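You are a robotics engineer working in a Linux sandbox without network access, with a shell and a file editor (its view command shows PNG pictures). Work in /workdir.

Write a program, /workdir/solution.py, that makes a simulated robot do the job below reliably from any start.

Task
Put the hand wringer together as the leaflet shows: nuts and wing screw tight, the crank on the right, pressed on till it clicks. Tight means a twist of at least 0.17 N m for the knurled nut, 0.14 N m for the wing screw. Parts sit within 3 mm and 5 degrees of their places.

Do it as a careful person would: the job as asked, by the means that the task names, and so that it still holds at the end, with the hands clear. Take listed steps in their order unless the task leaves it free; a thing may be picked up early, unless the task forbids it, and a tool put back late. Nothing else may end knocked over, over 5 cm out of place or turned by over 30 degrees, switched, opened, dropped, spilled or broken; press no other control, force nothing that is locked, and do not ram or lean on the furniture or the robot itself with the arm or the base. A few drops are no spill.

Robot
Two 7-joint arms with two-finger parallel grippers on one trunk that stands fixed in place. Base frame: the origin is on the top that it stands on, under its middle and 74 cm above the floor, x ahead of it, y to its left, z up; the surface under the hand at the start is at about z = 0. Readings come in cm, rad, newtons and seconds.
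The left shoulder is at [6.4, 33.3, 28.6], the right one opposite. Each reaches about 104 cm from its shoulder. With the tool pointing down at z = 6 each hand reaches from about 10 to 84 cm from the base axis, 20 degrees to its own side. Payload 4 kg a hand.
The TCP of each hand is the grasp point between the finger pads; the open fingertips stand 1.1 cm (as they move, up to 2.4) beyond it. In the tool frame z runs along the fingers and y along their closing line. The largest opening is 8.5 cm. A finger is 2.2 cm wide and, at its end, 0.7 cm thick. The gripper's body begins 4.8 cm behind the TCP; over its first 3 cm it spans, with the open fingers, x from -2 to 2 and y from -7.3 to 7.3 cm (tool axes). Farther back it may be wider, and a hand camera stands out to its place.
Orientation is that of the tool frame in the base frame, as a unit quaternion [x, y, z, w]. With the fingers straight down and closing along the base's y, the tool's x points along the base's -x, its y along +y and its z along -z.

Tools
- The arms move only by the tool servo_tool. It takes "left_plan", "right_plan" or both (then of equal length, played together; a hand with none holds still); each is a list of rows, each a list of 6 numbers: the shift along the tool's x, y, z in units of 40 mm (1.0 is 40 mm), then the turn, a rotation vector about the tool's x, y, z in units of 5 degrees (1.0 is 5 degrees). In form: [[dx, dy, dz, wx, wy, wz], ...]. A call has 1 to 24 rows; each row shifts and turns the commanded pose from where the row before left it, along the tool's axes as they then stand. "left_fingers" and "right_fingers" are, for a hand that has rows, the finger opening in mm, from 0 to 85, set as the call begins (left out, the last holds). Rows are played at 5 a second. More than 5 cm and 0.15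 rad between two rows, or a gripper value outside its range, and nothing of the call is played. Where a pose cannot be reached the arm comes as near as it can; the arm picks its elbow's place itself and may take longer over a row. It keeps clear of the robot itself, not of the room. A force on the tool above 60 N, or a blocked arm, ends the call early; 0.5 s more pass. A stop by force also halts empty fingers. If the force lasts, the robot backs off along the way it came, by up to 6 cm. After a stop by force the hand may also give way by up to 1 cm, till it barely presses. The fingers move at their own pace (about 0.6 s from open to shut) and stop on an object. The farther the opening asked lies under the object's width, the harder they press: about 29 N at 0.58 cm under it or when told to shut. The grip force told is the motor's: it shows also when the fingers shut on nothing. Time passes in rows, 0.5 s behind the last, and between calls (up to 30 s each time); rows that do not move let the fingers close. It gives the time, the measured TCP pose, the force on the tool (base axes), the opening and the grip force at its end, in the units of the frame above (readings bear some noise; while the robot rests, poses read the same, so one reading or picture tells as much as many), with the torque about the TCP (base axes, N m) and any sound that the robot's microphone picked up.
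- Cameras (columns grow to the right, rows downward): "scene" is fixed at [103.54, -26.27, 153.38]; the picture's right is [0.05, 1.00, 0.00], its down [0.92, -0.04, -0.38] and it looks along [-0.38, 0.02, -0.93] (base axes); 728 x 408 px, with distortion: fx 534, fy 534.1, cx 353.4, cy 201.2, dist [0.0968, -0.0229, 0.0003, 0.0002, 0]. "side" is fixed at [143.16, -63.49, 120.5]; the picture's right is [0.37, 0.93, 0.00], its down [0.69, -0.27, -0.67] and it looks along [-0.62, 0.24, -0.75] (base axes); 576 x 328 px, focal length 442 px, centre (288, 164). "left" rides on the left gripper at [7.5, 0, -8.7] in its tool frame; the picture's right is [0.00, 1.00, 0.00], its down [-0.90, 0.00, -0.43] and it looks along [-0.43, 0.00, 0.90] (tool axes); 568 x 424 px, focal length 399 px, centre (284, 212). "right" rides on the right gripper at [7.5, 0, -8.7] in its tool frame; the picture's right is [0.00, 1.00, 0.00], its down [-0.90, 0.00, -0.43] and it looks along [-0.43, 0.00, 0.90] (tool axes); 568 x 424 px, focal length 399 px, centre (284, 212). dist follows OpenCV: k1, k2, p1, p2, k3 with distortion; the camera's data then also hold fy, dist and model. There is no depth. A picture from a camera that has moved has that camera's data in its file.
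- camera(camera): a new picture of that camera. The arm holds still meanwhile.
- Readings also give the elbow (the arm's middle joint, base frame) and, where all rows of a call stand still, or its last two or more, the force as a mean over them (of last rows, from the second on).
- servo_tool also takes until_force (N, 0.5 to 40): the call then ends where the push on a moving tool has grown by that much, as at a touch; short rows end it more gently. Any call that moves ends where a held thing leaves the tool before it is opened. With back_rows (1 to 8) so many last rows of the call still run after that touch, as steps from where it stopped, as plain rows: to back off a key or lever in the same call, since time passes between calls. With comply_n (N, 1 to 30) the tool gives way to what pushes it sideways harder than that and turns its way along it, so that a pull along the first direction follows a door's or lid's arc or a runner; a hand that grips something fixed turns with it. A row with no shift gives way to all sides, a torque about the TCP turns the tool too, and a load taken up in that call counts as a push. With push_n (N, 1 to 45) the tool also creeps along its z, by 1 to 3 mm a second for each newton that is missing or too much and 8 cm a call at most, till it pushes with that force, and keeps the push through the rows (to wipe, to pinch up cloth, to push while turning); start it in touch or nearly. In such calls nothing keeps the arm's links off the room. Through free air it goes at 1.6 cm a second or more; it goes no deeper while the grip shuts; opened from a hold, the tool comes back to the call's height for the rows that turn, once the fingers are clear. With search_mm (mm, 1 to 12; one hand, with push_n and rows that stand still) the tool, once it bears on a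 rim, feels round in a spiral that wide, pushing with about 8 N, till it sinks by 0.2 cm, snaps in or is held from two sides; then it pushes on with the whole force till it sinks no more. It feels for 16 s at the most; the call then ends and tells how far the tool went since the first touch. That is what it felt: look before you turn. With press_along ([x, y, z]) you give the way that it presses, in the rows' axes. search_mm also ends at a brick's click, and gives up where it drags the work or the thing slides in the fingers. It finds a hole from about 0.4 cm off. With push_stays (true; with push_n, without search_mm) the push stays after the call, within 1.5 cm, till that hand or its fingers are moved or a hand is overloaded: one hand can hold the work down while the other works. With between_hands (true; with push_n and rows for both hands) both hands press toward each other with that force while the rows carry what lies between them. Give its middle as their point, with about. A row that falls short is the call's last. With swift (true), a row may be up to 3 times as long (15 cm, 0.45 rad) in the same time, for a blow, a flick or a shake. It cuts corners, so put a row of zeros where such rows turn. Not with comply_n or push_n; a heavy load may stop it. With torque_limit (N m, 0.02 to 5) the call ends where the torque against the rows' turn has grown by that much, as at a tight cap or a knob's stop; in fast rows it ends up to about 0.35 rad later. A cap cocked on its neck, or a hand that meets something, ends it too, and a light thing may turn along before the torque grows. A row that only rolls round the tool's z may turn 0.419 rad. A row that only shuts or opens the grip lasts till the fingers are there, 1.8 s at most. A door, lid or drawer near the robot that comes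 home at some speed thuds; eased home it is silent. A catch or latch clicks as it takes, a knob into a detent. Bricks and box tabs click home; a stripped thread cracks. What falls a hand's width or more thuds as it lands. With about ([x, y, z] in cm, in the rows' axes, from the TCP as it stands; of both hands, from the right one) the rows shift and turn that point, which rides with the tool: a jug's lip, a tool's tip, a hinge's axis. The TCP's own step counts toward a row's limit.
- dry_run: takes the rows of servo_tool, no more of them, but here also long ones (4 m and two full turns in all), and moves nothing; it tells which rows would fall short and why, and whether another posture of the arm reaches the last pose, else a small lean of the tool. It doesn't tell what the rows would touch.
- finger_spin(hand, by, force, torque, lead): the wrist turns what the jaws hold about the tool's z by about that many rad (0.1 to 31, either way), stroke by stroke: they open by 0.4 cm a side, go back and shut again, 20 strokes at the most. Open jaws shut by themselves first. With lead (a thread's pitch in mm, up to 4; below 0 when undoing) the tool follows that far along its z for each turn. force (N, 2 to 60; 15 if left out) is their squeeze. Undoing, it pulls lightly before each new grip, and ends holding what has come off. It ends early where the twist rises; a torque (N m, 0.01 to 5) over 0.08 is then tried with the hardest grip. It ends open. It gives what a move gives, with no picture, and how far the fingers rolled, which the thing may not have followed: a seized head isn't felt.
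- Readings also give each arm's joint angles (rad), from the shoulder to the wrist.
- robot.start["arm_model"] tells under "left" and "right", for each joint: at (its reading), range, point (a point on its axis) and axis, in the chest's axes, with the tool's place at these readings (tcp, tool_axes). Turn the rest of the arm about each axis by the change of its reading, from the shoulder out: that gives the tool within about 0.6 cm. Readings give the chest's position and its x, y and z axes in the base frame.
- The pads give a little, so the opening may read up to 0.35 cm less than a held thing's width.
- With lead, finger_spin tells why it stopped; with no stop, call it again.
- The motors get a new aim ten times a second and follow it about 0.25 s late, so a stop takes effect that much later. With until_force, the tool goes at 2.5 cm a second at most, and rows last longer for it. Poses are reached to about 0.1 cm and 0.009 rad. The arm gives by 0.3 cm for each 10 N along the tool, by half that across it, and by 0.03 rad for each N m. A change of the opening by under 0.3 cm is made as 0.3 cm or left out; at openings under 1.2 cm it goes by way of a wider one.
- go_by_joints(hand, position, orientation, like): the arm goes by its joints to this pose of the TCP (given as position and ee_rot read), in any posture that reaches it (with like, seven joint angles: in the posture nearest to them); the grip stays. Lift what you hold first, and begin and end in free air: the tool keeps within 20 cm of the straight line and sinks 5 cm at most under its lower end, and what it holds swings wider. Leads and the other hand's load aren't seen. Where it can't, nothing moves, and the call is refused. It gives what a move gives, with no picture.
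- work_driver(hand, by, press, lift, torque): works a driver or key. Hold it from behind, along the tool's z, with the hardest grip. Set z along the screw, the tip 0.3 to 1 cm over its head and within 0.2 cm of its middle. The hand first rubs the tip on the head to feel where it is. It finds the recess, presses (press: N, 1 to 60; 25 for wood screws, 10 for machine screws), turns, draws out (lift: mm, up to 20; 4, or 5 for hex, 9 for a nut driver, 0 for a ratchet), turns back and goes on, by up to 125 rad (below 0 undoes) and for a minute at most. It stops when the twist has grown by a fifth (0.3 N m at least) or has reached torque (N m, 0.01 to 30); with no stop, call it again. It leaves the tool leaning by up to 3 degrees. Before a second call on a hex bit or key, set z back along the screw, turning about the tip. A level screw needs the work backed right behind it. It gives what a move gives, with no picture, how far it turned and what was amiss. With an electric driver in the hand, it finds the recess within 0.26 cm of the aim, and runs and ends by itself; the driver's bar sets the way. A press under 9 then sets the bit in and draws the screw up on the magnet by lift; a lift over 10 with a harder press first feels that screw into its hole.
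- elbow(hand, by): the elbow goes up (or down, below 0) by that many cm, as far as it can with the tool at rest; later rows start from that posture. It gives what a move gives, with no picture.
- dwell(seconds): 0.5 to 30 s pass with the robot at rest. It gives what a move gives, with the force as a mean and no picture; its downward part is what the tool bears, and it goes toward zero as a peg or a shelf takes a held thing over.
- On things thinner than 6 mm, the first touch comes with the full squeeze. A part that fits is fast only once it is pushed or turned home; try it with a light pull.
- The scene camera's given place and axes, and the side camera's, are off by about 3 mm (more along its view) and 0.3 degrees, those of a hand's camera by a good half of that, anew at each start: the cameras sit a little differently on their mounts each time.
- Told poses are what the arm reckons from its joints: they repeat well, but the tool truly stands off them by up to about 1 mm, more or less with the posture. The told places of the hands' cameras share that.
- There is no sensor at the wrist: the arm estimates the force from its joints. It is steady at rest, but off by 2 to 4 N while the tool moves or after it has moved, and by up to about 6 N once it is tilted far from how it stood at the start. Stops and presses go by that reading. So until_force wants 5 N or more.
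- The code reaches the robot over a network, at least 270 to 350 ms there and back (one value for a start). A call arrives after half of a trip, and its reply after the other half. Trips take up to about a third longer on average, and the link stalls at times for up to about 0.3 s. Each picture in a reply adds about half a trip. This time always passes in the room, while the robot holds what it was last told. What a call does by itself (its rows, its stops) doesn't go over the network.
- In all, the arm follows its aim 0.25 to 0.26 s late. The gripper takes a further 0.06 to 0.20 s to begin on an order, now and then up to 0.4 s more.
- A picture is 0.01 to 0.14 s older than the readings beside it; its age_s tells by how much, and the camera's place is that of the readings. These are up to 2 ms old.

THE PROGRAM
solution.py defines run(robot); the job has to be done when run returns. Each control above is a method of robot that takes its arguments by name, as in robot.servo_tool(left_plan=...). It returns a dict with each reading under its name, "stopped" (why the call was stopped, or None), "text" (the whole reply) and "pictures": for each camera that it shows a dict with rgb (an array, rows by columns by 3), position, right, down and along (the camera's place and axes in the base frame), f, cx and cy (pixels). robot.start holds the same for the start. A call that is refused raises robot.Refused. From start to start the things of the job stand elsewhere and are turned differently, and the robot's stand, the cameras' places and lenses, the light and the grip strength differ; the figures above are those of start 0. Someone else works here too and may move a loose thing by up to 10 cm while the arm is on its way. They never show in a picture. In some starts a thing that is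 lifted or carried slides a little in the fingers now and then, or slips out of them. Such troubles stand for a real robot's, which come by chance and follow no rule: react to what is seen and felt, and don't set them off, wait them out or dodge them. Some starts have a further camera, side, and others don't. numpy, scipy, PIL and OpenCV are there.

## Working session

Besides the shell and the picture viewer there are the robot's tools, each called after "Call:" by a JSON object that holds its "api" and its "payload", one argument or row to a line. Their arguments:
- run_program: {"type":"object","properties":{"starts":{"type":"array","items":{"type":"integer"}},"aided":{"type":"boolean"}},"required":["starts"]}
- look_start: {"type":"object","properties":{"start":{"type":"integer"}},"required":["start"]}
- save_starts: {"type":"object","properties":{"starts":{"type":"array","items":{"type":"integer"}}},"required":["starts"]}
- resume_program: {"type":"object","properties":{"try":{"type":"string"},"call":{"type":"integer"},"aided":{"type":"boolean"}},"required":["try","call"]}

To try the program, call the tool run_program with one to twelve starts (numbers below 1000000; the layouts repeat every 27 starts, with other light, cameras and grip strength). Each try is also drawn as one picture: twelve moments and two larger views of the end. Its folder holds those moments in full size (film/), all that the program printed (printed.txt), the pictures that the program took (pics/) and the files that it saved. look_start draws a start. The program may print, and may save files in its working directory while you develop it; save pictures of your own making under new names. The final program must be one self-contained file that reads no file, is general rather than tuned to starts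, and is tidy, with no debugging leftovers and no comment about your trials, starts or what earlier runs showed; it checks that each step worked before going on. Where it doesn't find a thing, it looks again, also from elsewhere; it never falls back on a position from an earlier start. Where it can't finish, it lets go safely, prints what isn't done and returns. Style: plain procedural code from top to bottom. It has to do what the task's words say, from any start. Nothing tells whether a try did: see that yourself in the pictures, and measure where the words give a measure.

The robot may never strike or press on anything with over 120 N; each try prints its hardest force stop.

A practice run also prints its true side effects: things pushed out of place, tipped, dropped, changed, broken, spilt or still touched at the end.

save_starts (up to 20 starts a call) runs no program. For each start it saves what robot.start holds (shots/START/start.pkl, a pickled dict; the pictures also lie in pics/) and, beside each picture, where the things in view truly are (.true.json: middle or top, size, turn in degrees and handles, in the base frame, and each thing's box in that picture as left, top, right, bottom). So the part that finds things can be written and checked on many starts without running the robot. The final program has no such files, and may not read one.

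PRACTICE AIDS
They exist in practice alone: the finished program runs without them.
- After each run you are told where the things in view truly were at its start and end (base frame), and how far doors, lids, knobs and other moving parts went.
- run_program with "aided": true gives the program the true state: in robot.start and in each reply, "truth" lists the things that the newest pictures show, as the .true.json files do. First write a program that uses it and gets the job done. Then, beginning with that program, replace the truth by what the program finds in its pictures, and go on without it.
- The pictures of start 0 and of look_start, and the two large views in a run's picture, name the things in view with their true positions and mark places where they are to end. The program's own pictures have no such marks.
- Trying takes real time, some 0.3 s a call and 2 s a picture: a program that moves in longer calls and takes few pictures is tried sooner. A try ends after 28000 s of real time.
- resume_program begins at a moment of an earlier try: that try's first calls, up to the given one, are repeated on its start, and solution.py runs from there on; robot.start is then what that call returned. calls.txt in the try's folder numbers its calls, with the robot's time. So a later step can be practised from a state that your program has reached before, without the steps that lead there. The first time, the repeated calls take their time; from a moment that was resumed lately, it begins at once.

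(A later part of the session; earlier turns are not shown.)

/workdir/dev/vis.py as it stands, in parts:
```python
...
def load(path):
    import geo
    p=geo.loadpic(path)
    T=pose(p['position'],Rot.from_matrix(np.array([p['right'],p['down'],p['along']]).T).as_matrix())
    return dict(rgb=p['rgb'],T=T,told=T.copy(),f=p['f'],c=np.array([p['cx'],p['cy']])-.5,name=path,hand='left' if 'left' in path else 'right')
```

Call:
{"api": "run_program", "payload": {
  "starts": [68,69,70,71,72,73,74,75,76,77,78,79]
}}

```text
start 68: the program ran to its end; ended at 2328 s after 869 calls; force stops 0; side effects: none; picture: runs/038_start68/film.png
truly, at the start (base frame, cm): drip pan middle [32.8, 9.4, 0.8], turned 135.0 degrees; bearing block middle [20.7, -36.8, 2.8], turned 157.0 degrees; bearing block middle [17.5, -24.3, 2.8], turned 101.0 degrees; long roller middle [67.3, -40.2, 2.2], turned -135.0 degrees; short roller middle [42.6, -15.4, 2.2], turned -135.0 degrees; pressure block middle [24.7, -20.4, 1.5], turned 110.0 degrees; pressure block middle [19.1, -14.8, 1.5], turned 160.0 degrees; coil spring middle [16.6, -9.4, 1.1], turned 109.0 degrees; coil spring middle [11.9, -5.3, 1.1], turned 126.0 degrees; pressure bar middle [52.1, -11.2, 0.8], turned 136.0 degrees; thrust pad middle [23.0, -11.6, 0.5], turned 135.0 degrees; top bar middle [78.6, -40.1, 1.0], turned 135.0 degrees; feed board middle [68.1, -53.9, 0.6], turned 135.0 degrees; feed board middle [60.8, -56.9, 0.6], turned 135.0 degrees; knurled nut middle [3.2, -23.5, 0.8], turned 175.0 degrees; knurled nut middle [15.5, 4.6, 0.8], turned 169.0 degrees
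truly, at the end (base frame, cm): drip pan middle [39.6, -31.1, 6.3], turned 135.0 degrees; bearing block middle [48.8, -40.2, 10.7], turned 135.0 degrees; bearing block middle [30.4, -21.9, 10.7], turned 135.0 degrees; long roller middle [38.8, -30.3, 9.7], turned -135.0 degrees; short roller middle [39.6, -31.0, 13.3], turned -135.0 degrees; pressure block middle [30.4, -21.9, 15.2], turned 135.0 degrees; pressure block middle [48.7, -40.3, 15.2], turned 135.0 degrees; pressure bar middle [39.6, -31.1, 18.5], turned 135.0 degrees; thrust pad middle [39.6, -31.1, 19.2], turned 110.0 degrees; top bar middle [39.6, -31.2, 21.5], turned 135.0 degrees; feed board middle [35.2, -35.5, 10.8], turned 135.0 degrees; feed board middle [43.9, -26.7, 10.8], turned 135.0 degrees; knurled nut middle [50.4, -38.7, 22.5], turned -156.0 degrees; knurled nut middle [28.8, -23.5, 22.5], turned 111.0 degrees; wing screw middle [39.6, -31.2, 22.4], turned 164.0 degrees; crank handle middle [26.3, -17.8, 6.3], turned -135.0 degrees
The wringer is put together.

start 69: the program ran to its end; ended at 2076 s after 799 calls; force stops 0; side effects: none; picture: runs/038_start69/film.png
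truly, at the start (base frame, cm): drip pan middle [27.2, 11.3, 0.8], turned 133.0 degrees; bearing block middle [20.9, -32.2, 2.8], turned 102.0 degrees; bearing block middle [13.9, -13.7, 2.8], turned 108.0 degrees; long roller middle [67.3, -40.2, 2.2], turned -135.0 degrees; short roller middle [42.6, -15.4, 2.2], turned -135.0 degrees; pressure block middle [26.3, -17.3, 1.5], turned 166.0 degrees; pressure block middle [17.9, -9.5, 1.5], turned 134.0 degrees; coil spring middle [15.6, -20.4, 1.1], turned 115.0 degrees; coil spring middle [0.9, -12.0, 1.1], turned 98.0 degrees; pressure bar middle [54.9, -12.2, 0.8], turned 130.0 degrees; thrust pad middle [28.1, -11.3, 0.5], turned 111.0 degrees; top bar middle [79.3, -36.7, 1.0], turned 136.0 degrees; feed board middle [66.8, -50.4, 0.6], turned 143.0 degrees; feed board middle [60.9, -56.7, 0.6], turned 132.0 degrees; knurled nut middle [7.8, -22.1, 0.8], turned 151.0 degrees; knurled nut middle [17.2, 7.2, 0.8], turned 161.0 degrees
truly, at the end (base frame, cm): drip pan middle [39.6, -31.1, 6.3], turned 135.0 degrees; bearing block middle [48.8, -40.3, 10.7], turned 135.0 degrees; bearing block middle [30.4, -21.9, 10.7], turned 135.0 degrees; long roller middle [38.9, -30.5, 9.7], turned -135.0 degrees; short roller middle [39.6, -31.0, 13.3], turned -135.0 degrees; pressure block middle [30.4, -21.9, 15.2], turned -45.0 degrees; pressure block middle [48.7, -40.3, 15.2], turned 135.0 degrees; pressure bar middle [39.6, -31.1, 18.5], turned 135.0 degrees; thrust pad middle [39.5, -31.2, 19.2], turned 90.0 degrees; top bar middle [39.6, -31.1, 21.5], turned 135.0 degrees; feed board middle [44.0, -26.7, 10.8], turned 135.0 degrees; feed board middle [35.3, -35.5, 10.8], turned 135.0 degrees; knurled nut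 middle [50.4, -38.7, 22.5], turned 102.0 degrees; knurled nut middle [28.8, -23.5, 22.5], turned 106.0 degrees; wing screw middle [39.6, -31.1, 22.4], turned 164.0 degrees; crank handle middle [26.3, -17.9, 6.3], turned -135.0 degrees
The wringer is put together.

start 70: the program ran to its end; ended at 4434 s after 2135 calls; force stops 0; side effects: none; picture: runs/038_start70/film.png
truly, at the start (base frame, cm): drip pan middle [29.3, 12.0, 0.8], turned 138.0 degrees; bearing block middle [19.1, -23.0, 2.8], turned 128.0 degrees; bearing block middle [13.2, -26.2, 2.8], turned 111.0 degrees; long roller middle [67.3, -40.2, 2.2], turned -135.0 degrees; short roller middle [42.6, -15.4, 2.2], turned -135.0 degrees; pressure block middle [24.8, -16.6, 1.5], turned 137.0 degrees; pressure block middle [15.5, -18.6, 1.5], turned 131.0 degrees; coil spring middle [10.2, -17.2, 1.1], turned 145.0 degrees; coil spring middle [12.9, -10.3, 1.1], turned 138.0 degrees; pressure bar middle [52.1, -10.4, 0.8], turned 138.0 degrees; thrust pad middle [30.3, -12.2, 0.5], turned 140.0 degrees; top bar middle [75.6, -37.0, 1.0], turned 138.0 degrees; feed board middle [60.9, -46.8, 0.6], turned 140.0 degrees; feed board middle [55.7, -63.5, 0.6], turned 135.0 degrees; knurled nut middle [7.6, -22.0, 0.8], turned 102.0 degrees; knurled nut middle [21.2, 9.3, 0.8], turned 169.0 degrees
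truly, at the end (base frame, cm): drip pan middle [39.7, -31.0, 6.3], turned 135.0 degrees; bearing block middle [48.8, -40.3, 10.7], turned 135.0 degrees; bearing block middle [30.4, -21.9, 10.7], turned 135.0 degrees; long roller middle [38.9, -30.4, 9.7], turned -135.0 degrees; short roller middle [39.6, -31.1, 13.3], turned -135.0 degrees; pressure block middle [48.8, -40.3, 15.3], turned -45.0 degrees; pressure block middle [29.8, 4.4, 1.5], turned 135.0 degrees; coil spring middle [10.2, -17.2, 1.1], turned 145.0 degrees; coil spring middle [12.9, -10.3, 1.1], turned 138.0 degrees; pressure bar middle [52.1, -10.4, 0.8], turned 138.0 degrees; thrust pad middle [30.3, -12.2, 0.5], turned 140.0 degrees; top bar middle [75.6, -37.0, 1.0], turned 138.0 degrees; feed board middle [60.9, -46.8, 0.6], turned 140.0 degrees; feed board middle [55.7, -63.5, 0.6], turned 135.0 degrees; knurled nut middle [7.6, -22.0, 0.8], turned 102.0 degrees; knurled nut middle [21.2, 9.3, 0.8], turned 169.0 degrees
Stopped: the pressure block cannot be taken up. Not in place: top bar, feed board, feed board, pressure bar, crank, pressure block, spring, spring, thrust pad, knurled nut, knurled nut, wing screw

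start 71: the program ran to its end; ended at 6660 s after 3003 calls; force stops 0; side effects: none; picture: runs/038_start71/film.png
truly, at the start (base frame, cm): drip pan middle [26.2, 11.2, 0.8], turned 137.0 degrees; bearing block middle [18.4, -25.8, 2.8], turned 138.0 degrees; bearing block middle [12.3, -23.7, 2.8], turned 135.0 degrees; long roller middle [67.3, -40.2, 2.2], turned -135.0 degrees; short roller middle [42.6, -15.4, 2.2], turned -135.0 degrees; pressure block middle [16.8, -17.7, 1.5], turned 121.0 degrees; pressure block middle [25.6, -19.7, 1.5], turned 121.0 degrees; coil spring middle [18.6, -8.3, 1.1], turned 143.0 degrees; coil spring middle [21.4, 3.9, 1.1], turned 133.0 degrees; pressure bar middle [52.9, -9.6, 0.8], turned 139.0 degrees; thrust pad middle [28.6, -12.5, 0.5], turned 143.0 degrees; top bar middle [77.4, -38.2, 1.0], turned 132.0 degrees; feed board middle [65.9, -49.6, 0.6], turned 143.0 degrees; feed board middle [61.8, -57.2, 0.6], turned 134.0 degrees; knurled nut middle [5.3, -18.9, 0.8], turned 111.0 degrees; knurled nut middle [9.5, 3.4, 0.8], turned 150.0 degrees
truly, at the end (base frame, cm): drip pan middle [39.7, -31.1, 6.3], turned 135.0 degrees; bearing block middle [48.8, -40.3, 10.7], turned 135.0 degrees; bearing block middle [30.4, -21.9, 10.7], turned 135.0 degrees; long roller middle [38.9, -30.3, 9.7], turned -135.0 degrees; short roller middle [39.6, -31.1, 13.3], turned -135.0 degrees; pressure block middle [48.8, -40.3, 15.3], turned 135.0 degrees; pressure block middle [30.4, -21.9, 15.3], turned -45.0 degrees; coil spring middle [30.4, -21.8, 16.6], turned 93.0 degrees; coil spring middle [48.8, -40.2, 16.6], turned 117.0 degrees; pressure bar middle [39.7, -31.2, 18.5], turned 135.0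 degrees; thrust pad middle [16.9, -4.1, 0.5], turned -77.0 degrees; top bar middle [77.4, -38.2, 1.0], turned 132.0 degrees; feed board middle [65.9, -49.6, 0.6], turned 143.0 degrees; feed board middle [61.8, -57.2, 0.6], turned 134.0 degrees; knurled nut middle [5.3, -18.9, 0.8], turned 111.0 degrees; knurled nut middle [9.5, 3.4, 0.8], turned 150.0 degrees
Stopped: the thrust pad cannot be taken up. Not in place: top bar, feed board, feed board, crank, thrust pad, knurled nut, knurled nut, wing screw

start 72: the program ran to its end; ended at 2140 s after 837 calls; force stops 0; side effects: none; picture: runs/038_start72/film.png
truly, at the start (base frame, cm): drip pan middle [32.5, 7.1, 0.8], turned 127.0 degrees; bearing block middle [20.1, -23.7, 2.8], turned 108.0 degrees; bearing block middle [12.5, -14.0, 2.8], turned 133.0 degrees; long roller middle [67.3, -40.2, 2.2], turned -135.0 degrees; short roller middle [42.6, -15.4, 2.2], turned -135.0 degrees; pressure block middle [23.6, -17.2, 1.5], turned 122.0 degrees; pressure block middle [15.1, -18.8, 1.5], turned 125.0 degrees; coil spring middle [14.5, -5.2, 1.1], turned 116.0 degrees; coil spring middle [11.8, -8.8, 1.1], turned 126.0 degrees; pressure bar middle [52.6, -12.4, 0.8], turned 139.0 degrees; thrust pad middle [29.7, -14.1, 0.5], turned 166.0 degrees; top bar middle [74.4, -36.1, 1.0], turned 137.0 degrees; feed board middle [65.8, -51.0, 0.6], turned 133.0 degrees; feed board middle [46.0, -57.0, 0.6], turned 143.0 degrees; knurled nut middle [11.9, -26.1, 0.8], turned 133.0 degrees; knurled nut middle [8.7, 3.1, 0.8], turned 159.0 degrees
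truly, at the end (base frame, cm): drip pan middle [39.6, -31.0, 6.3], turned 135.0 degrees; bearing block middle [30.4, -21.9, 10.7], turned -45.0 degrees; bearing block middle [48.8, -40.3, 10.7], turned 135.0 degrees; long roller middle [39.0, -30.5, 9.7], turned -135.0 degrees; short roller middle [39.7, -31.1, 13.3], turned -135.0 degrees; pressure block middle [30.4, -21.9, 15.2], turned 135.0 degrees; pressure block middle [48.8, -40.3, 15.2], turned 135.0 degrees; pressure bar middle [39.5, -31.1, 18.5], turned 135.0 degrees; thrust pad middle [39.5, -31.1, 19.2], turned 93.0 degrees; top bar middle [39.6, -31.1, 21.5], turned 135.0 degrees; feed board middle [35.2, -35.5, 10.8], turned 135.0 degrees; feed board middle [43.9, -26.7, 10.8], turned 135.0 degrees; knurled nut middle [50.4, -38.7, 22.5], turned -166.0 degrees; knurled nut middle [28.8, -23.5, 22.5], turned 94.0 degrees; wing screw middle [39.6, -31.1, 22.4], turned 165.0 degrees; crank handle middle [26.4, -17.9, 6.3], turned -135.0 degrees
The wringer is put together.

start 73: the program ran to its end; ended at 2015 s after 757 calls; force stops 0; side effects: none; picture: runs/038_start73/film.png
truly, at the start (base frame, cm): drip pan middle [31.0, 6.9, 0.8], turned 129.0 degrees; bearing block middle [16.0, -25.3, 2.8], turned 108.0 degrees; bearing block middle [13.4, -18.9, 2.8], turned 142.0 degrees; long roller middle [67.3, -40.2, 2.2], turned -135.0 degrees; short roller middle [42.6, -15.4, 2.2], turned -135.0 degrees; pressure block middle [21.6, -19.9, 1.5], turned 119.0 degrees; pressure block middle [24.6, -14.6, 1.5], turned 122.0 degrees; coil spring middle [5.1, -14.3, 1.1], turned 129.0 degrees; coil spring middle [17.2, -8.6, 1.1], turned 161.0 degrees; pressure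 bar middle [54.1, -12.4, 0.8], turned 140.0 degrees; thrust pad middle [29.9, -11.0, 0.5], turned 121.0 degrees; top bar middle [76.5, -35.5, 1.0], turned 140.0 degrees; feed board middle [62.5, -46.0, 0.6], turned 131.0 degrees; feed board middle [55.9, -61.2, 0.6], turned 136.0 degrees; knurled nut middle [8.5, -23.9, 0.8], turned 129.0 degrees; knurled nut middle [14.2, 7.4, 0.8], turned 150.0 degrees
truly, at the end (base frame, cm): drip pan middle [39.6, -31.1, 6.3], turned 135.0 degrees; bearing block middle [30.4, -21.9, 10.7], turned -45.0 degrees; bearing block middle [48.8, -40.3, 10.7], turned 135.0 degrees; long roller middle [38.9, -30.4, 9.7], turned -135.0 degrees; short roller middle [39.6, -31.1, 13.3], turned -135.0 degrees; pressure block middle [30.4, -21.9, 15.2], turned 135.0 degrees; pressure block middle [48.8, -40.3, 15.3], turned 135.0 degrees; coil spring middle [30.4, -21.9, 16.6], turned 90.0 degrees; coil spring middle [48.6, -40.3, 16.6], turned 142.0 degrees; pressure bar middle [39.6, -31.1, 18.5], turned 135.0 degrees; thrust pad middle [39.5, -31.1, 19.2], turned 97.0 degrees; top bar middle [39.6, -31.1, 21.5], turned 135.0 degrees; feed board middle [44.0, -26.7, 10.8], turned 135.0 degrees; feed board middle [35.3, -35.5, 10.8], turned 135.0 degrees; knurled nut middle [50.4, -38.7, 22.5], turned 83.0 degrees; knurled nut middle [28.8, -23.5, 22.5], turned 86.0 degrees
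The wringer is put together.

start 74: the program ran to its end; ended at 2315 s after 899 calls; force stops 0; side effects: none; picture: runs/038_start74/film.png
truly, at the start (base frame, cm): drip pan middle [29.4, 9.5, 0.8], turned 126.0 degrees; bearing block middle [23.7, -33.6, 2.8], turned 164.0 degrees; bearing block middle [17.3, -24.5, 2.8], turned 144.0 degrees; long roller middle [67.3, -40.2, 2.2], turned -135.0 degrees; short roller middle [42.6, -15.4, 2.2], turned -135.0 degrees; pressure block middle [25.3, -18.4, 1.5], turned 114.0 degrees; pressure block middle [16.3, -12.4, 1.5], turned 103.0 degrees; coil spring middle [4.6, -14.2, 1.1], turned 149.0 degrees; pressure bar middle [55.7, -14.9, 0.8], turned 136.0 degrees; thrust pad middle [27.5, -11.5, 0.5], turned 159.0 degrees; top bar middle [78.6, -37.0, 1.0], turned 136.0 degrees; feed board middle [66.3, -50.6, 0.6], turned 143.0 degrees; feed board middle [59.8, -57.5, 0.6], turned 131.0 degrees; knurled nut middle [6.8, -23.1, 0.8], turned 106.0 degrees; knurled nut middle [15.9, 3.8, 0.8], turned 127.0 degrees; wing screw middle [5.7, -7.1, 2.9], turned 135.0 degrees
truly, at the end (base frame, cm): drip pan middle [39.5, -31.1, 6.3], turned 135.0 degrees; bearing block middle [30.4, -21.9, 10.7], turned 135.0 degrees; bearing block middle [48.8, -40.2, 10.7], turned 135.0 degrees; long roller middle [39.0, -30.4, 9.7], turned -135.0 degrees; short roller middle [39.7, -31.1, 13.3], turned -135.0 degrees; pressure block middle [30.4, -21.9, 15.2], turned 135.0 degrees; pressure block middle [48.8, -40.3, 15.2], turned 135.0 degrees; pressure bar middle [39.5, -31.1, 18.5], turned 135.0 degrees; thrust pad middle [39.5, -31.1, 19.2], turned 142.0 degrees; top bar middle [39.6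, -31.1, 21.5], turned 135.0 degrees; feed board middle [44.0, -26.7, 10.8], turned 135.0 degrees; feed board middle [35.2, -35.5, 10.8], turned 135.0 degrees; knurled nut middle [50.4, -38.7, 22.5], turned 59.0 degrees; knurled nut middle [28.8, -23.5, 22.5], turned 83.0 degrees; wing screw middle [39.6, -31.1, 22.4], turned 165.0 degrees; crank handle middle [26.4, -17.8, 6.3], turned -135.0 degrees
The wringer is put together.

start 75: the program ran to its end; ended at 2108 s after 788 calls; force stops 0; side effects: none; picture: runs/038_start75/film.png
truly, at the start (base frame, cm): drip pan middle [32.7, 6.4, 0.8], turned 135.0 degrees; bearing block middle [17.4, -30.8, 2.8], turned 112.0 degrees; bearing block middle [20.7, -20.3, 2.8], turned 165.0 degrees; long roller middle [67.3, -40.2, 2.2], turned -135.0 degrees; short roller middle [42.6, -15.4, 2.2], turned -135.0 degrees; pressure block middle [25.6, -15.1, 1.5], turned 122.0 degrees; pressure block middle [18.6, -13.5, 1.5], turned 155.0 degrees; coil spring middle [15.8, -7.8, 1.1], turned 150.0 degrees; coil spring middle [9.0, -5.4, 1.1], turned 134.0 degrees; pressure bar middle [52.3, -13.3, 0.8], turned 137.0 degrees; thrust pad middle [27.0, -7.9, 0.5], turned 136.0 degrees; top bar middle [76.0, -36.0, 1.0], turned 131.0 degrees; feed board middle [62.6, -46.6, 0.6], turned 139.0 degrees; feed board middle [55.8, -53.0, 0.6], turned 133.0 degrees; knurled nut middle [7.0, -17.1, 0.8], turned 112.0 degrees; knurled nut middle [11.6, -9.3, 0.8], turned 141.0 degrees
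truly, at the end (base frame, cm): drip pan middle [39.6, -31.1, 6.3], turned 136.0 degrees; bearing block middle [30.4, -21.9, 10.7], turned -45.0 degrees; bearing block middle [48.8, -40.3, 10.7], turned 135.0 degrees; long roller middle [39.0, -30.4, 9.7], turned -135.0 degrees; short roller middle [39.5, -31.1, 13.3], turned -135.0 degrees; pressure block middle [30.4, -21.9, 15.2], turned 135.0 degrees; pressure block middle [48.7, -40.3, 15.2], turned 135.0 degrees; coil spring middle [48.7, -40.4, 16.6], turned 120.0 degrees; coil spring middle [30.4, -22.0, 16.6], turned 168.0 degrees; pressure bar middle [39.6, -31.1, 18.5], turned 135.0 degrees; thrust pad middle [39.6, -31.1, 19.2], turned 107.0 degrees; top bar middle [39.6, -31.1, 21.5], turned 135.0 degrees; feed board middle [44.0, -26.7, 10.8], turned 135.0 degrees; feed board middle [35.2, -35.5, 10.8], turned 135.0 degrees; knurled nut middle [50.4, -38.7, 22.5], turned 31.0 degrees; knurled nut middle [28.8, -23.5, 22.5], turned 123.0 degrees
The wringer is put together.

start 76: the program ran to its end; ended at 2130 s after 802 calls; force stops 0; side effects: none; picture: runs/038_start76/film.png
truly, at the start (base frame, cm): drip pan middle [27.6, 10.8, 0.8], turned 130.0 degrees; bearing block middle [19.2, -32.3, 2.8], turned 124.0 degrees; bearing block middle [13.6, -18.5, 2.8], turned 160.0 degrees; long roller middle [67.3, -40.2, 2.2], turned -135.0 degrees; short roller middle [42.6, -15.4, 2.2], turned -135.0 degrees; pressure block middle [22.5, -22.7, 1.5], turned 141.0 degrees; pressure block middle [19.1, -14.3, 1.5], turned 153.0 degrees; coil spring middle [15.4, -23.6, 1.1], turned 137.0 degrees; coil spring middle [13.3, -4.3, 1.1], turned 143.0 degrees; pressure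 bar middle [57.1, -15.0, 0.8], turned 134.0 degrees; thrust pad middle [29.5, -12.2, 0.5], turned 127.0 degrees; top bar middle [78.9, -38.6, 1.0], turned 132.0 degrees; feed board middle [64.2, -47.7, 0.6], turned 145.0 degrees; feed board middle [58.1, -59.8, 0.6], turned 107.0 degrees; knurled nut middle [12.9, -10.5, 0.8], turned 155.0 degrees; knurled nut middle [12.7, 5.5, 0.8], turned 122.0 degrees
truly, at the end (base frame, cm): drip pan middle [39.5, -31.1, 6.3], turned 135.0 degrees; bearing block middle [30.4, -21.9, 10.7], turned 135.0 degrees; bearing block middle [48.7, -40.3, 10.7], turned 135.0 degrees; long roller middle [38.9, -30.5, 9.7], turned -135.0 degrees; short roller middle [39.6, -31.1, 13.3], turned -135.0 degrees; pressure block middle [30.4, -21.9, 15.2], turned -45.0 degrees; pressure block middle [48.8, -40.2, 15.2], turned 135.0 degrees; coil spring middle [48.9, -40.1, 16.6], turned 119.0 degrees; coil spring middle [30.4, -21.8, 16.6], turned 97.0 degrees; pressure bar middle [39.5, -31.1, 18.5], turned 135.0 degrees; thrust pad middle [39.6, -31.1, 19.2], turned 87.0 degrees; top bar middle [39.5, -31.1, 21.5], turned 135.0 degrees; feed board middle [44.0, -26.7, 10.8], turned 135.0 degrees; feed board middle [35.2, -35.4, 10.8], turned 135.0 degrees; knurled nut middle [50.4, -38.7, 22.5], turned 96.0 degrees; knurled nut middle [28.8, -23.5, 22.5], turned 66.0 degrees
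The wringer is put together.

start 77: the program ran to its end; ended at 2362 s after 950 calls; force stops 0; side effects: none; picture: runs/038_start77/film.png
truly, at the start (base frame, cm): drip pan middle [29.5, 9.7, 0.8], turned 141.0 degrees; bearing block middle [21.9, -28.1, 2.8], turned 140.0 degrees; bearing block middle [16.8, -17.4, 2.8], turned 143.0 degrees; long roller middle [67.3, -40.2, 2.2], turned -135.0 degrees; short roller middle [42.6, -15.4, 2.2], turned -135.0 degrees; pressure block middle [24.8, -15.7, 1.5], turned 123.0 degrees; pressure block middle [21.4, -11.5, 1.5], turned 155.0 degrees; coil spring middle [14.2, -22.5, 1.1], turned 142.0 degrees; coil spring middle [16.0, -4.2, 1.1], turned 114.0 degrees; pressure bar middle [52.1, -14.3, 0.8], turned 125.0 degrees; thrust pad middle [31.4, -13.8, 0.5], turned 131.0 degrees; top bar middle [77.6, -37.8, 1.0], turned 127.0 degrees; feed board middle [63.9, -49.8, 0.6], turned 132.0 degrees; feed board middle [60.4, -57.6, 0.6], turned 135.0 degrees; knurled nut middle [12.6, -28.1, 0.8], turned 164.0 degrees; knurled nut middle [15.0, 6.1, 0.8], turned 120.0 degrees
truly, at the end (base frame, cm): drip pan middle [39.5, -31.2, 6.3], turned 135.0 degrees; bearing block middle [30.4, -21.9, 10.7], turned -45.0 degrees; bearing block middle [48.8, -40.3, 10.7], turned 135.0 degrees; long roller middle [39.0, -30.5, 9.7], turned -135.0 degrees; short roller middle [39.7, -31.1, 13.3], turned -135.0 degrees; pressure block middle [30.4, -21.9, 15.2], turned -45.0 degrees; pressure block middle [48.8, -40.2, 15.2], turned 135.0 degrees; pressure bar middle [39.6, -31.1, 18.5], turned 135.0 degrees; thrust pad middle [39.6, -31.1, 19.2], turned 14.0 degrees; top bar middle [39.5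, -31.1, 21.5], turned 135.0 degrees; feed board middle [43.9, -26.7, 10.8], turned 135.0 degrees; feed board middle [35.2, -35.5, 10.8], turned 135.0 degrees; knurled nut middle [50.4, -38.7, 22.5], turned -145.0 degrees; knurled nut middle [28.8, -23.5, 22.5], turned 68.0 degrees; wing screw middle [39.5, -31.1, 22.4], turned 166.0 degrees; crank handle middle [26.4, -17.9, 6.3], turned -135.0 degrees
The wringer is put together.

start 78: the program ran to its end; ended at 2696 s after 1156 calls; force stops 0; side effects: none; picture: runs/038_start78/film.png
truly, at the start (base frame, cm): drip pan middle [29.9, 9.5, 0.8], turned 145.0 degrees; bearing block middle [14.9, -31.6, 2.8], turned 97.0 degrees; bearing block middle [20.7, -23.6, 2.8], turned 162.0 degrees; long roller middle [67.3, -40.2, 2.2], turned -135.0 degrees; short roller middle [42.6, -15.4, 2.2], turned -135.0 degrees; pressure block middle [22.8, -17.0, 1.5], turned 152.0 degrees; pressure block middle [11.2, -19.5, 1.5], turned 120.0 degrees; coil spring middle [15.8, -2.9, 1.1], turned 114.0 degrees; coil spring middle [7.5, -0.9, 1.1], turned 126.0 degrees; pressure bar middle [51.8, -14.4, 0.8], turned 133.0 degrees; thrust pad middle [27.5, -11.9, 0.5], turned 127.0 degrees; top bar middle [79.1, -40.3, 1.0], turned 130.0 degrees; feed board middle [67.3, -50.3, 0.6], turned 141.0 degrees; feed board middle [54.8, -61.7, 0.6], turned 138.0 degrees; knurled nut middle [5.1, -21.4, 0.8], turned 134.0 degrees; knurled nut middle [14.6, 7.7, 0.8], turned 151.0 degrees
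truly, at the end (base frame, cm): drip pan middle [39.3, -30.8, 6.6], turned 134.0 degrees; bearing block middle [19.0, -10.6, 2.8], turned 44.0 degrees; bearing block middle [27.2, 11.0, 2.8], turned 45.0 degrees; long roller middle [67.3, -40.2, 2.2], turned -135.0 degrees; short roller middle [42.6, -15.4, 2.2], turned -135.0 degrees; pressure block middle [22.8, -17.0, 1.5], turned 152.0 degrees; pressure block middle [11.2, -19.5, 1.5], turned 120.0 degrees; coil spring middle [15.8, -2.9, 1.1], turned 114.0 degrees; coil spring middle [7.5, -0.9, 1.1], turned 126.0 degrees; pressure bar middle [51.8, -14.4, 0.8], turned 133.0 degrees; thrust pad middle [27.5, -11.9, 0.5], turned 127.0 degrees; top bar middle [79.1, -40.3, 1.0], turned 130.0 degrees; feed board middle [67.3, -50.3, 0.6], turned 141.0 degrees; feed board middle [54.8, -61.7, 0.6], turned 138.0 degrees; knurled nut middle [5.1, -21.4, 0.8], turned 134.0 degrees; knurled nut middle [14.6, 7.7, 0.8], turned 151.0 degrees
Stopped: the bearing block does not go in. Not in place: top bar, feed board, feed board, long roller, short roller, pressure bar, crank, pressure block, pressure block, spring, spring, thrust pad, knurled nut, knurled nut, bearing block, bearing block, wing screw

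start 79: the program ran to its end; ended at 2004 s after 714 calls; force stops 0; side effects: none; picture: runs/038_start79/film.png
truly, at the start (base frame, cm): drip pan middle [28.3, 9.4, 0.8], turned 136.0 degrees; bearing block middle [24.7, -31.4, 2.8], turned 167.0 degrees; bearing block middle [14.2, -19.4, 2.8], turned 132.0 degrees; long roller middle [67.3, -40.2, 2.2], turned -135.0 degrees; short roller middle [42.6, -15.4, 2.2], turned -135.0 degrees; pressure block middle [24.0, -14.9, 1.5], turned 151.0 degrees; pressure block middle [16.8, -25.3, 1.5], turned 137.0 degrees; coil spring middle [15.2, -12.5, 1.1], turned 133.0 degrees; coil spring middle [20.0, 6.6, 1.1], turned 129.0 degrees; pressure bar middle [53.9, -13.8, 0.8], turned 139.0 degrees; thrust pad middle [30.6, -13.7, 0.5], turned 148.0 degrees; top bar middle [77.2, -37.2, 1.0], turned 132.0 degrees; feed board middle [63.1, -46.3, 0.6], turned 130.0 degrees; feed board middle [54.4, -60.8, 0.6], turned 134.0 degrees; knurled nut middle [3.0, -22.7, 0.8], turned 97.0 degrees; knurled nut middle [13.0, 4.3, 0.8], turned 120.0 degrees
truly, at the end (base frame, cm): drip pan middle [39.6, -31.1, 6.3], turned 135.0 degrees; bearing block middle [30.4, -21.9, 10.7], turned 135.0 degrees; bearing block middle [48.8, -40.3, 10.7], turned 135.0 degrees; long roller middle [38.9, -30.5, 9.7], turned -135.0 degrees; short roller middle [39.6, -31.0, 13.3], turned -135.0 degrees; pressure block middle [30.4, -21.9, 15.2], turned 135.0 degrees; pressure block middle [48.8, -40.3, 15.2], turned 135.0 degrees; coil spring middle [30.3, -22.0, 16.6], turned 80.0 degrees; coil spring middle [48.7, -40.3, 16.6], turned 106.0 degrees; pressure bar middle [39.5, -31.1, 18.5], turned 135.0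 degrees; thrust pad middle [39.5, -31.1, 19.2], turned 59.0 degrees; top bar middle [39.6, -31.1, 21.5], turned 135.0 degrees; feed board middle [43.9, -26.7, 10.8], turned 135.0 degrees; feed board middle [35.2, -35.5, 10.8], turned 135.0 degrees; knurled nut middle [50.4, -38.7, 22.5], turned 172.0 degrees; knurled nut middle [28.8, -23.5, 22.5], turned 57.0 degrees
The wringer is put together.
```

```bash
cd /workdir; ls runs/038_start70 runs/038_start70/film; ls runs/038_start70/pics | wc -l; head -3 runs/038_start70/calls.txt; cat runs/038_start70/printed.txt; cat runs/038_start70/pics/$(ls runs/038_start70/pics | grep json | tail -1)
```

```text
runs/038_start70:
calls.txt
film
film.png
pics
printed.txt
solution.py

runs/038_start70/film:
00_0s.png
01_107s.png
02_217s.png
03_428s.png
04_818s.png
05_1130s.png
06_1547s.png
07_2114s.png
08_2885s.png
09_3367s.png
10_3930s.png
11_4434s.png
762
1 8.1 s go_by_joints
2 16.7 s go_by_joints
3 17.1 s camera
Stopped: the pressure block cannot be taken up. Not in place: top bar, feed board, feed board, pressure bar, crank, pressure block, spring, spring, thrust pad, knurled nut, knurled nut, wing screw
{"position": [32.72, -9.26, 22.83], "right": [-0.8674, -0.4977, -0.002], "down": [-0.45, 0.7827, 0.4301], "along": [-0.2125, 0.3739, -0.9028], "f": 398.9, "cx": 284.0, "cy": 212.0, "age_s": 0.016}
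```

View /workdir/runs/038_start70/film.png

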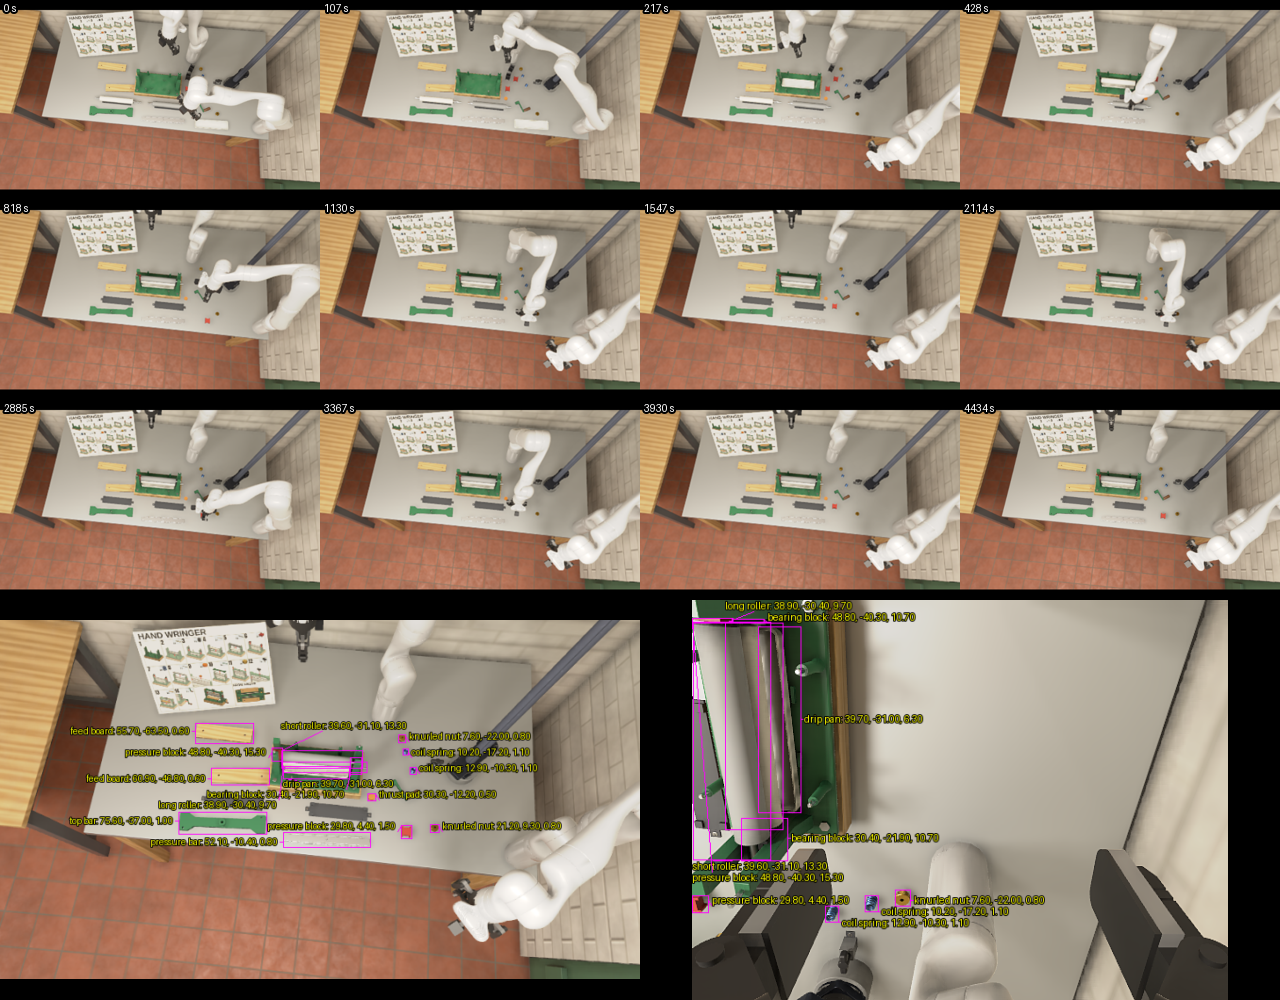

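```bash
cd /workdir; cat > dev/calls.py <<'E'
import sys,json,glob,numpy as np
sys.path.insert(0,'/workdir/dev')
run=glob.glob('/workdir/runs/'+sys.argv[1]+'*')[0];a,b=float(sys.argv[2]),float(sys.argv[3])
pics=sorted(glob.glob(run+'/pics/*.json'))
pics=[p for p in pics if '/000_' not in p]
pics.sort(key=lambda p:int(p.split('/')[-1].split('_')[0]))
k=0;out=[];prev=0
c,s=np.cos(np.radians(135)),np.sin(np.radians(135))
for l in open(run+'/calls.txt'):
    n,t,_,name=l.split()[:4];t=float(t)
    if name=='camera':
        p=pics[k];k+=1;d=json.load(open(p))
        if a<=t<=b:
            pos=np.array(d['position']);al=np.array(d['along']);dn=np.array(d['down'])
            x=-(.43*al+.9*dn);z=.9*al-.43*dn
            tcp=pos-7.5*x+8.7*z;q=tcp-(39.59,-31.16,0)
            out.append(f"\n#{n} {t:.0f}s {p.split('/')[-1][:-5]} tcp[{c*q[0]+s*q[1]:.1f} {-s*q[0]+c*q[1]:.1f} {q[2]:.1f}] lean{np.degrees(np.arccos(-z[2]/np.linalg.norm(z))):.0f} ")
    elif a<=t<=b: out.append({'servo_tool':'s','dry_run':'d','elbow':'e','go_by_joints':'J','finger_spin':'F'}.get(name,name)+(f'({t-prev:.0f})' if t-prev>12 else ''))
    prev=t
print(''.join(out))
E
ls runs/038_start70/pics | head -12; python3 dev/calls.py 038_start70 480 1300
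```

```text
000_left.json
000_left.png
000_right.json
000_right.png
000_scene.json
000_scene.png
000_side.json
000_side.png
005_scene.json
005_scene.png
010_right.json
010_right.png
ssssdsssds
#235 502s 273_right tcp[-19.0 -10.7 27.0] lean0 ds
#238 507s 276_right tcp[-14.3 -13.3 14.5] lean0 dse
#242 516s 280_right tcp[-14.4 -16.1 14.7] lean0 ds
#245 520s 283_right tcp[-17.8 -15.1 14.3] lean20 dsssdssese
#256 546s 295_left tcp[22.1 0.1 8.8] lean12 ssssdsssssess
#270 571s 310_left tcp[39.7 -3.3 5.8] lean12 sssssdsessdssese
#287 600s 328_right tcp[41.1 -3.3 8.9] lean0 ssssdssssessdss
#303 644s 345_right tcp[-12.8 0.0 26.6] lean0 
#304 645s 346_left tcp[0.7 -0.0 32.2] lean45 ss
#307 649s 349_right tcp[-13.0 -0.0 24.5] lean0 
#308 650s 350_left tcp[0.7 -0.0 32.1] lean45 sss
#312 660s 355_right tcp[-13.0 -0.0 23.1] lean1 
#313 660s 356_left tcp[0.7 -0.0 32.1] lean45 dssds
#319 676s 362_right tcp[-13.8 -14.7 9.8] lean7 ssssdss
#327 697s 371_right tcp[41.1 -4.4 6.6] lean34 sssssdss
#336 711s 380_right tcp[41.4 -1.9 14.2] lean0 dse
#340 719s 384_right tcp[39.9 -4.2 14.2] lean0 edsss
#346 727s 390_right tcp[42.7 -6.0 13.8] lean20 sdssss
#353 744s 398_right tcp[41.2 -3.3 9.9] lean0 ssssdss
#361 759s 406_right tcp[35.1 -21.2 6.9] lean0 sssssds
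#369 772s 414_right tcp[34.6 -19.8 14.3] lean0 dss
#373 777s 419_right tcp[37.9 -20.9 13.9] lean20 dssss
#379 785s 425_right tcp[37.6 -19.5 13.9] lean20 sdsssss
#387 804s 433_right tcp[35.1 -21.3 9.9] lean0 dssseds
#395 818s 441_left tcp[29.5 -10.5 26.9] lean0 ds
#398 822s 445_left tcp[29.0 -3.3 18.0] lean0 dse
#402 830s 449_left tcp[28.7 -3.3 18.1] lean0 edsss
#408 838s 455_left tcp[28.7 2.5 17.0] lean20 dssedss
#416 865s 464_right tcp[35.2 -21.1 10.0] lean0 ssssds
#423 878s 471_right tcp[32.1 -18.2 6.8] lean0 sssssds
#431 890s 479_right tcp[31.8 -16.8 14.2] lean0 dse
#435 898s 483_right tcp[33.2 -19.2 14.2] lean0 ds
#438 903s 486_right tcp[30.5 -20.9 13.9] lean20 s(13)ds
#442 920s 491_right tcp[32.0 -18.4 9.8] lean0 ssssds
#449 933s 498_right tcp[26.0 -12.2 6.9] lean0 sssssdsssds
#461 954s 510_left tcp[27.1 -12.6 14.2] lean0 dse
#465 962s 514_left tcp[24.9 -11.2 14.3] lean0 ds
#468 967s 518_left tcp[23.2 -14.0 13.8] lean20 dsdss
#474 989s 524_right tcp[26.0 -12.3 9.9] lean0 ssssds
#481 1002s 531_right tcp[32.1 -18.3 6.8] lean0 sssssds
#489 1014s 539_right tcp[32.3 -16.8 14.3] lean0 dse
#493 1023s 544_right tcp[30.9 -19.2 14.0] lean0 ds
#496 1028s 547_right tcp[34.0 -20.3 13.9] lean20 s(12)dse
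#501 1046s 552_right tcp[32.0 -18.2 9.9] lean0 ssssds
#508 1059s 559_right tcp[26.0 -12.2 6.8] lean0 sssssdsssds
#520 1081s 572_left tcp[27.5 -12.5 14.2] lean0 dse
#524 1088s 576_left tcp[25.1 -11.2 14.2] lean0 eds
#528 1094s 580_left tcp[23.5 -13.9 13.8] lean20 dsdss
#534 1115s 586_right tcp[26.2 -12.3 9.9] lean0 ssssds
#541 1129s 593_right tcp[32.0 -18.2 6.8] lean1 ssssds
#548 1141s 601_right tcp[32.3 -16.8 14.2] lean0 dse
#552 1148s 605_right tcp[30.9 -19.2 14.2] lean0 eds
#556 1155s 609_right tcp[34.0 -20.3 13.9] lean20 ds
#559 1162s 612_right tcp[34.4 -18.9 27.0] lean0 ds
#562 1167s 615_right tcp[30.8 -17.9 14.1] lean0 dse
#566 1174s 619_right tcp[33.6 -17.8 14.1] lean0 eds
#570 1181s 623_right tcp[32.6 -21.2 13.8] lean20 s(12)ds
#574 1196s 628_right tcp[32.1 -18.3 9.8] lean0 ssssds
#581 1210s 635_right tcp[26.0 -12.3 6.8] lean0 sssssdsssds
#593 1231s 647_left tcp[27.3 -12.6 14.2] lean0 dse
#597 1239s 651_left tcp[24.9 -11.3 14.2] lean0 dse
#601 1245s 655_left tcp[23.1 -14.0 13.8] lean20 d(12)sdss
#607 1267s 662_right tcp[26.0 -12.3 9.7] lean0 ssssds
#614 1281s 669_right tcp[32.0 -18.1 6.8] lean0 sssssds
#622 1294s 677_right tcp[31.7 -16.8 14.2] lean0 ds
```

View /workdir/runs/038_start71/film.png

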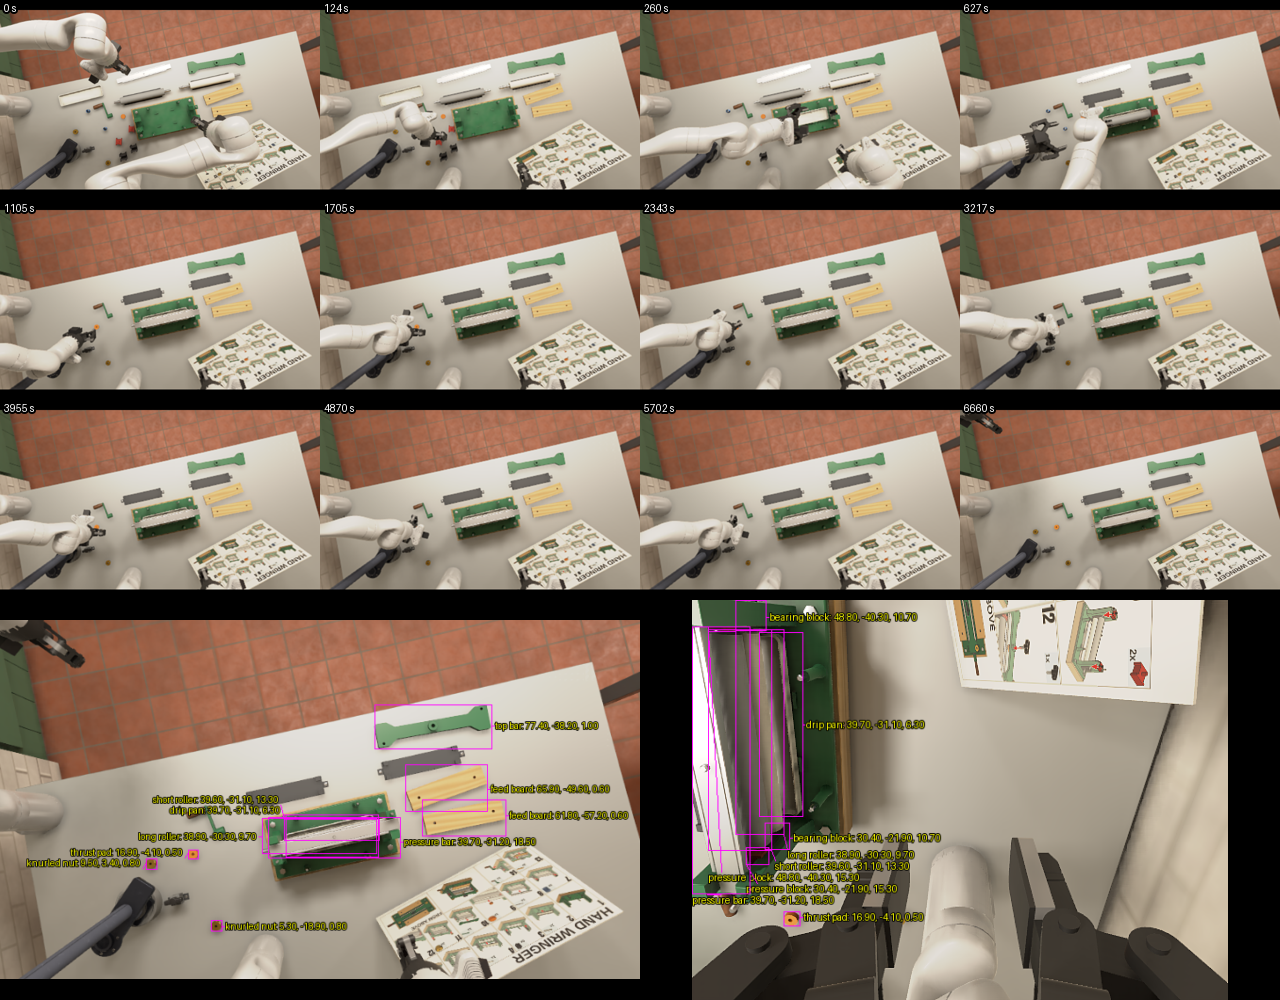

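View /workdir/runs/038_start78/film.png

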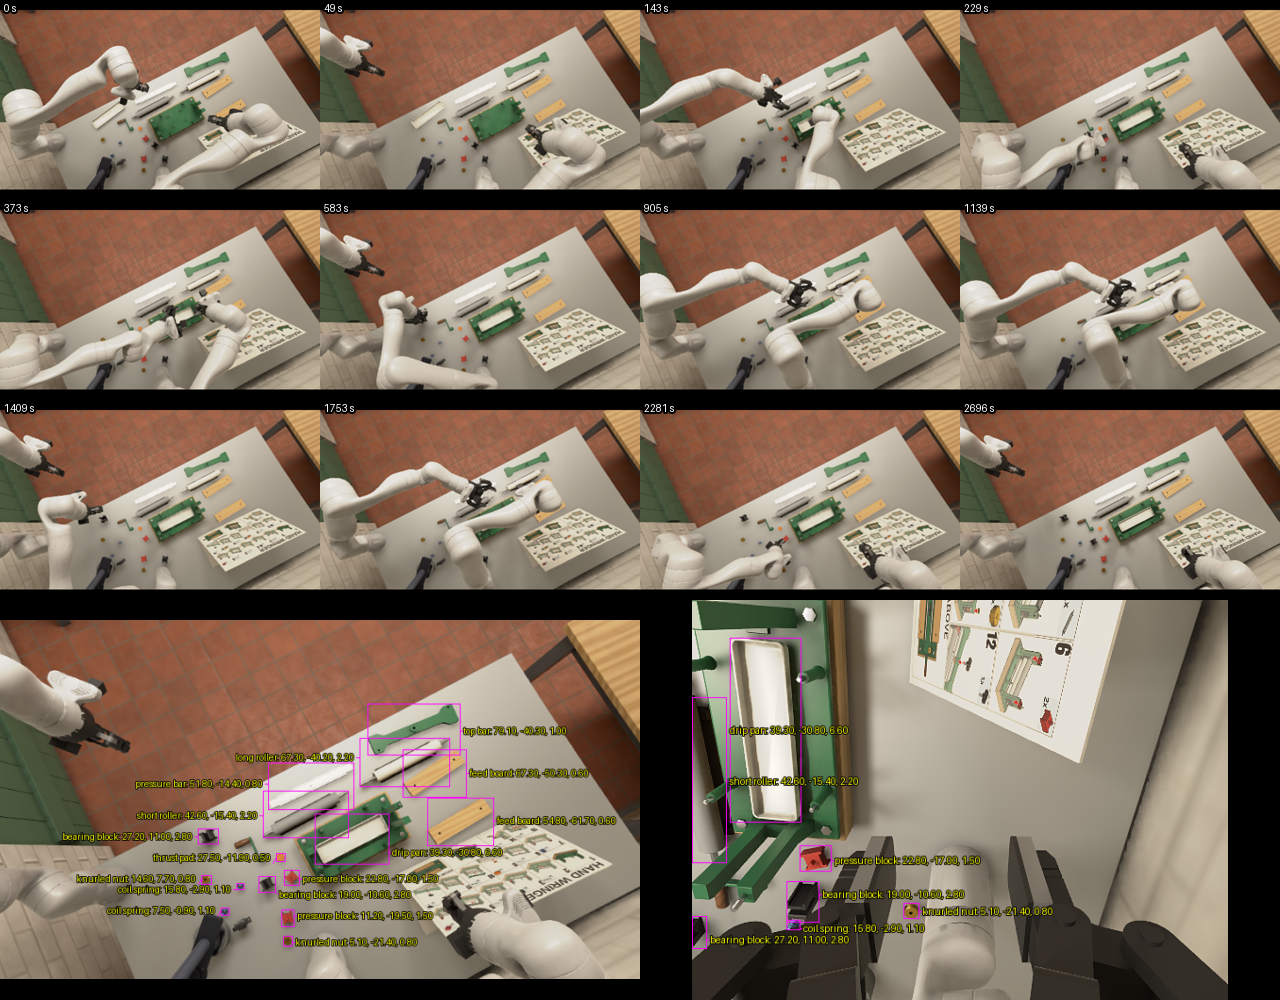

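```bash
cd /workdir; python3 dev/calls.py 038_start71 880 1500 | cut -c1-110
```

```text
s(22)ds
#430 897s 479_right tcp[6.0 -12.0 9.2] lean15 ssssd(24)ss
#438 934s 488_right tcp[35.2 -3.0 5.9] lean15 sssssdsssdss
#451 958s 501_left tcp[37.0 -3.6 11.8] lean0 dsssesese
#461 972s 511_left tcp[33.5 -3.6 11.7] lean0 dsss
#466 979s 517_left tcp[34.7 -1.0 11.6] lean20 s(20)dsssse
#474 1007s 525_left tcp[35.1 -3.0 8.7] lean0 sssse(21)dsesesesese
#491 1054s 543_left tcp[35.2 -3.1 5.9] lean1 sssssds
#499 1066s 551_left tcp[34.8 -1.3 11.6] lean0 dssssese
#508 1079s 560_left tcp[36.5 -4.4 11.7] lean0 dsss
#513 1086s 565_left tcp[37.4 -2.1 11.6] lean20 s(19)dssss
#520 1112s 573_left tcp[35.2 -3.0 8.8] lean0 ssssd(21)sssesese
#534 1155s 587_left tcp[35.3 -3.0 5.8] lean0 sssssds
#542 1167s 596_left tcp[34.8 -1.4 11.7] lean0 dssssse
#550 1179s 604_left tcp[36.5 -4.4 11.7] lean0 dsss
#555 1185s 609_left tcp[37.4 -2.1 11.5] lean20 s(19)dssss
#562 1212s 616_left tcp[35.1 -3.0 8.8] lean0 ssssd(21)sssesse
#575 1252s 630_left tcp[35.2 -3.1 5.8] lean0 sssssedse
#585 1267s 640_left tcp[34.8 -1.3 11.7] lean0 edsssss
#593 1278s 648_left tcp[36.6 -4.4 11.6] lean0 dssse
#599 1286s 654_left tcp[37.5 -2.1 11.5] lean20 s(19)edssss
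#607 1314s 663_left tcp[35.1 -3.0 8.8] lean0 ssssd(21)sssses
#619 1354s 675_left tcp[35.2 -3.0 5.8] lean0 sssssds
#627 1366s 683_left tcp[34.7 -1.3 11.6] lean0 dssssse
#635 1378s 692_left tcp[36.5 -4.4 11.7] lean0 dsss
#640 1384s 697_left tcp[37.5 -2.1 11.6] lean20 dsse
#645 1394s 702_left tcp[37.4 -2.3 27.0] lean0 edse
#650 1401s 707_left tcp[33.4 -3.5 11.6] lean0 edsssss
#658 1413s 715_left tcp[36.9 -3.4 11.7] lean0 dsess
#664 1421s 721_left tcp[33.7 -4.5 11.6] lean20 s(19)dsss
#670 1446s 727_left tcp[35.2 -3.0 8.7] lean0 ssssd(20)ssseses
#683 1488s 741_left tcp[35.2 -3.1 5.9] lean0 sssssds
```

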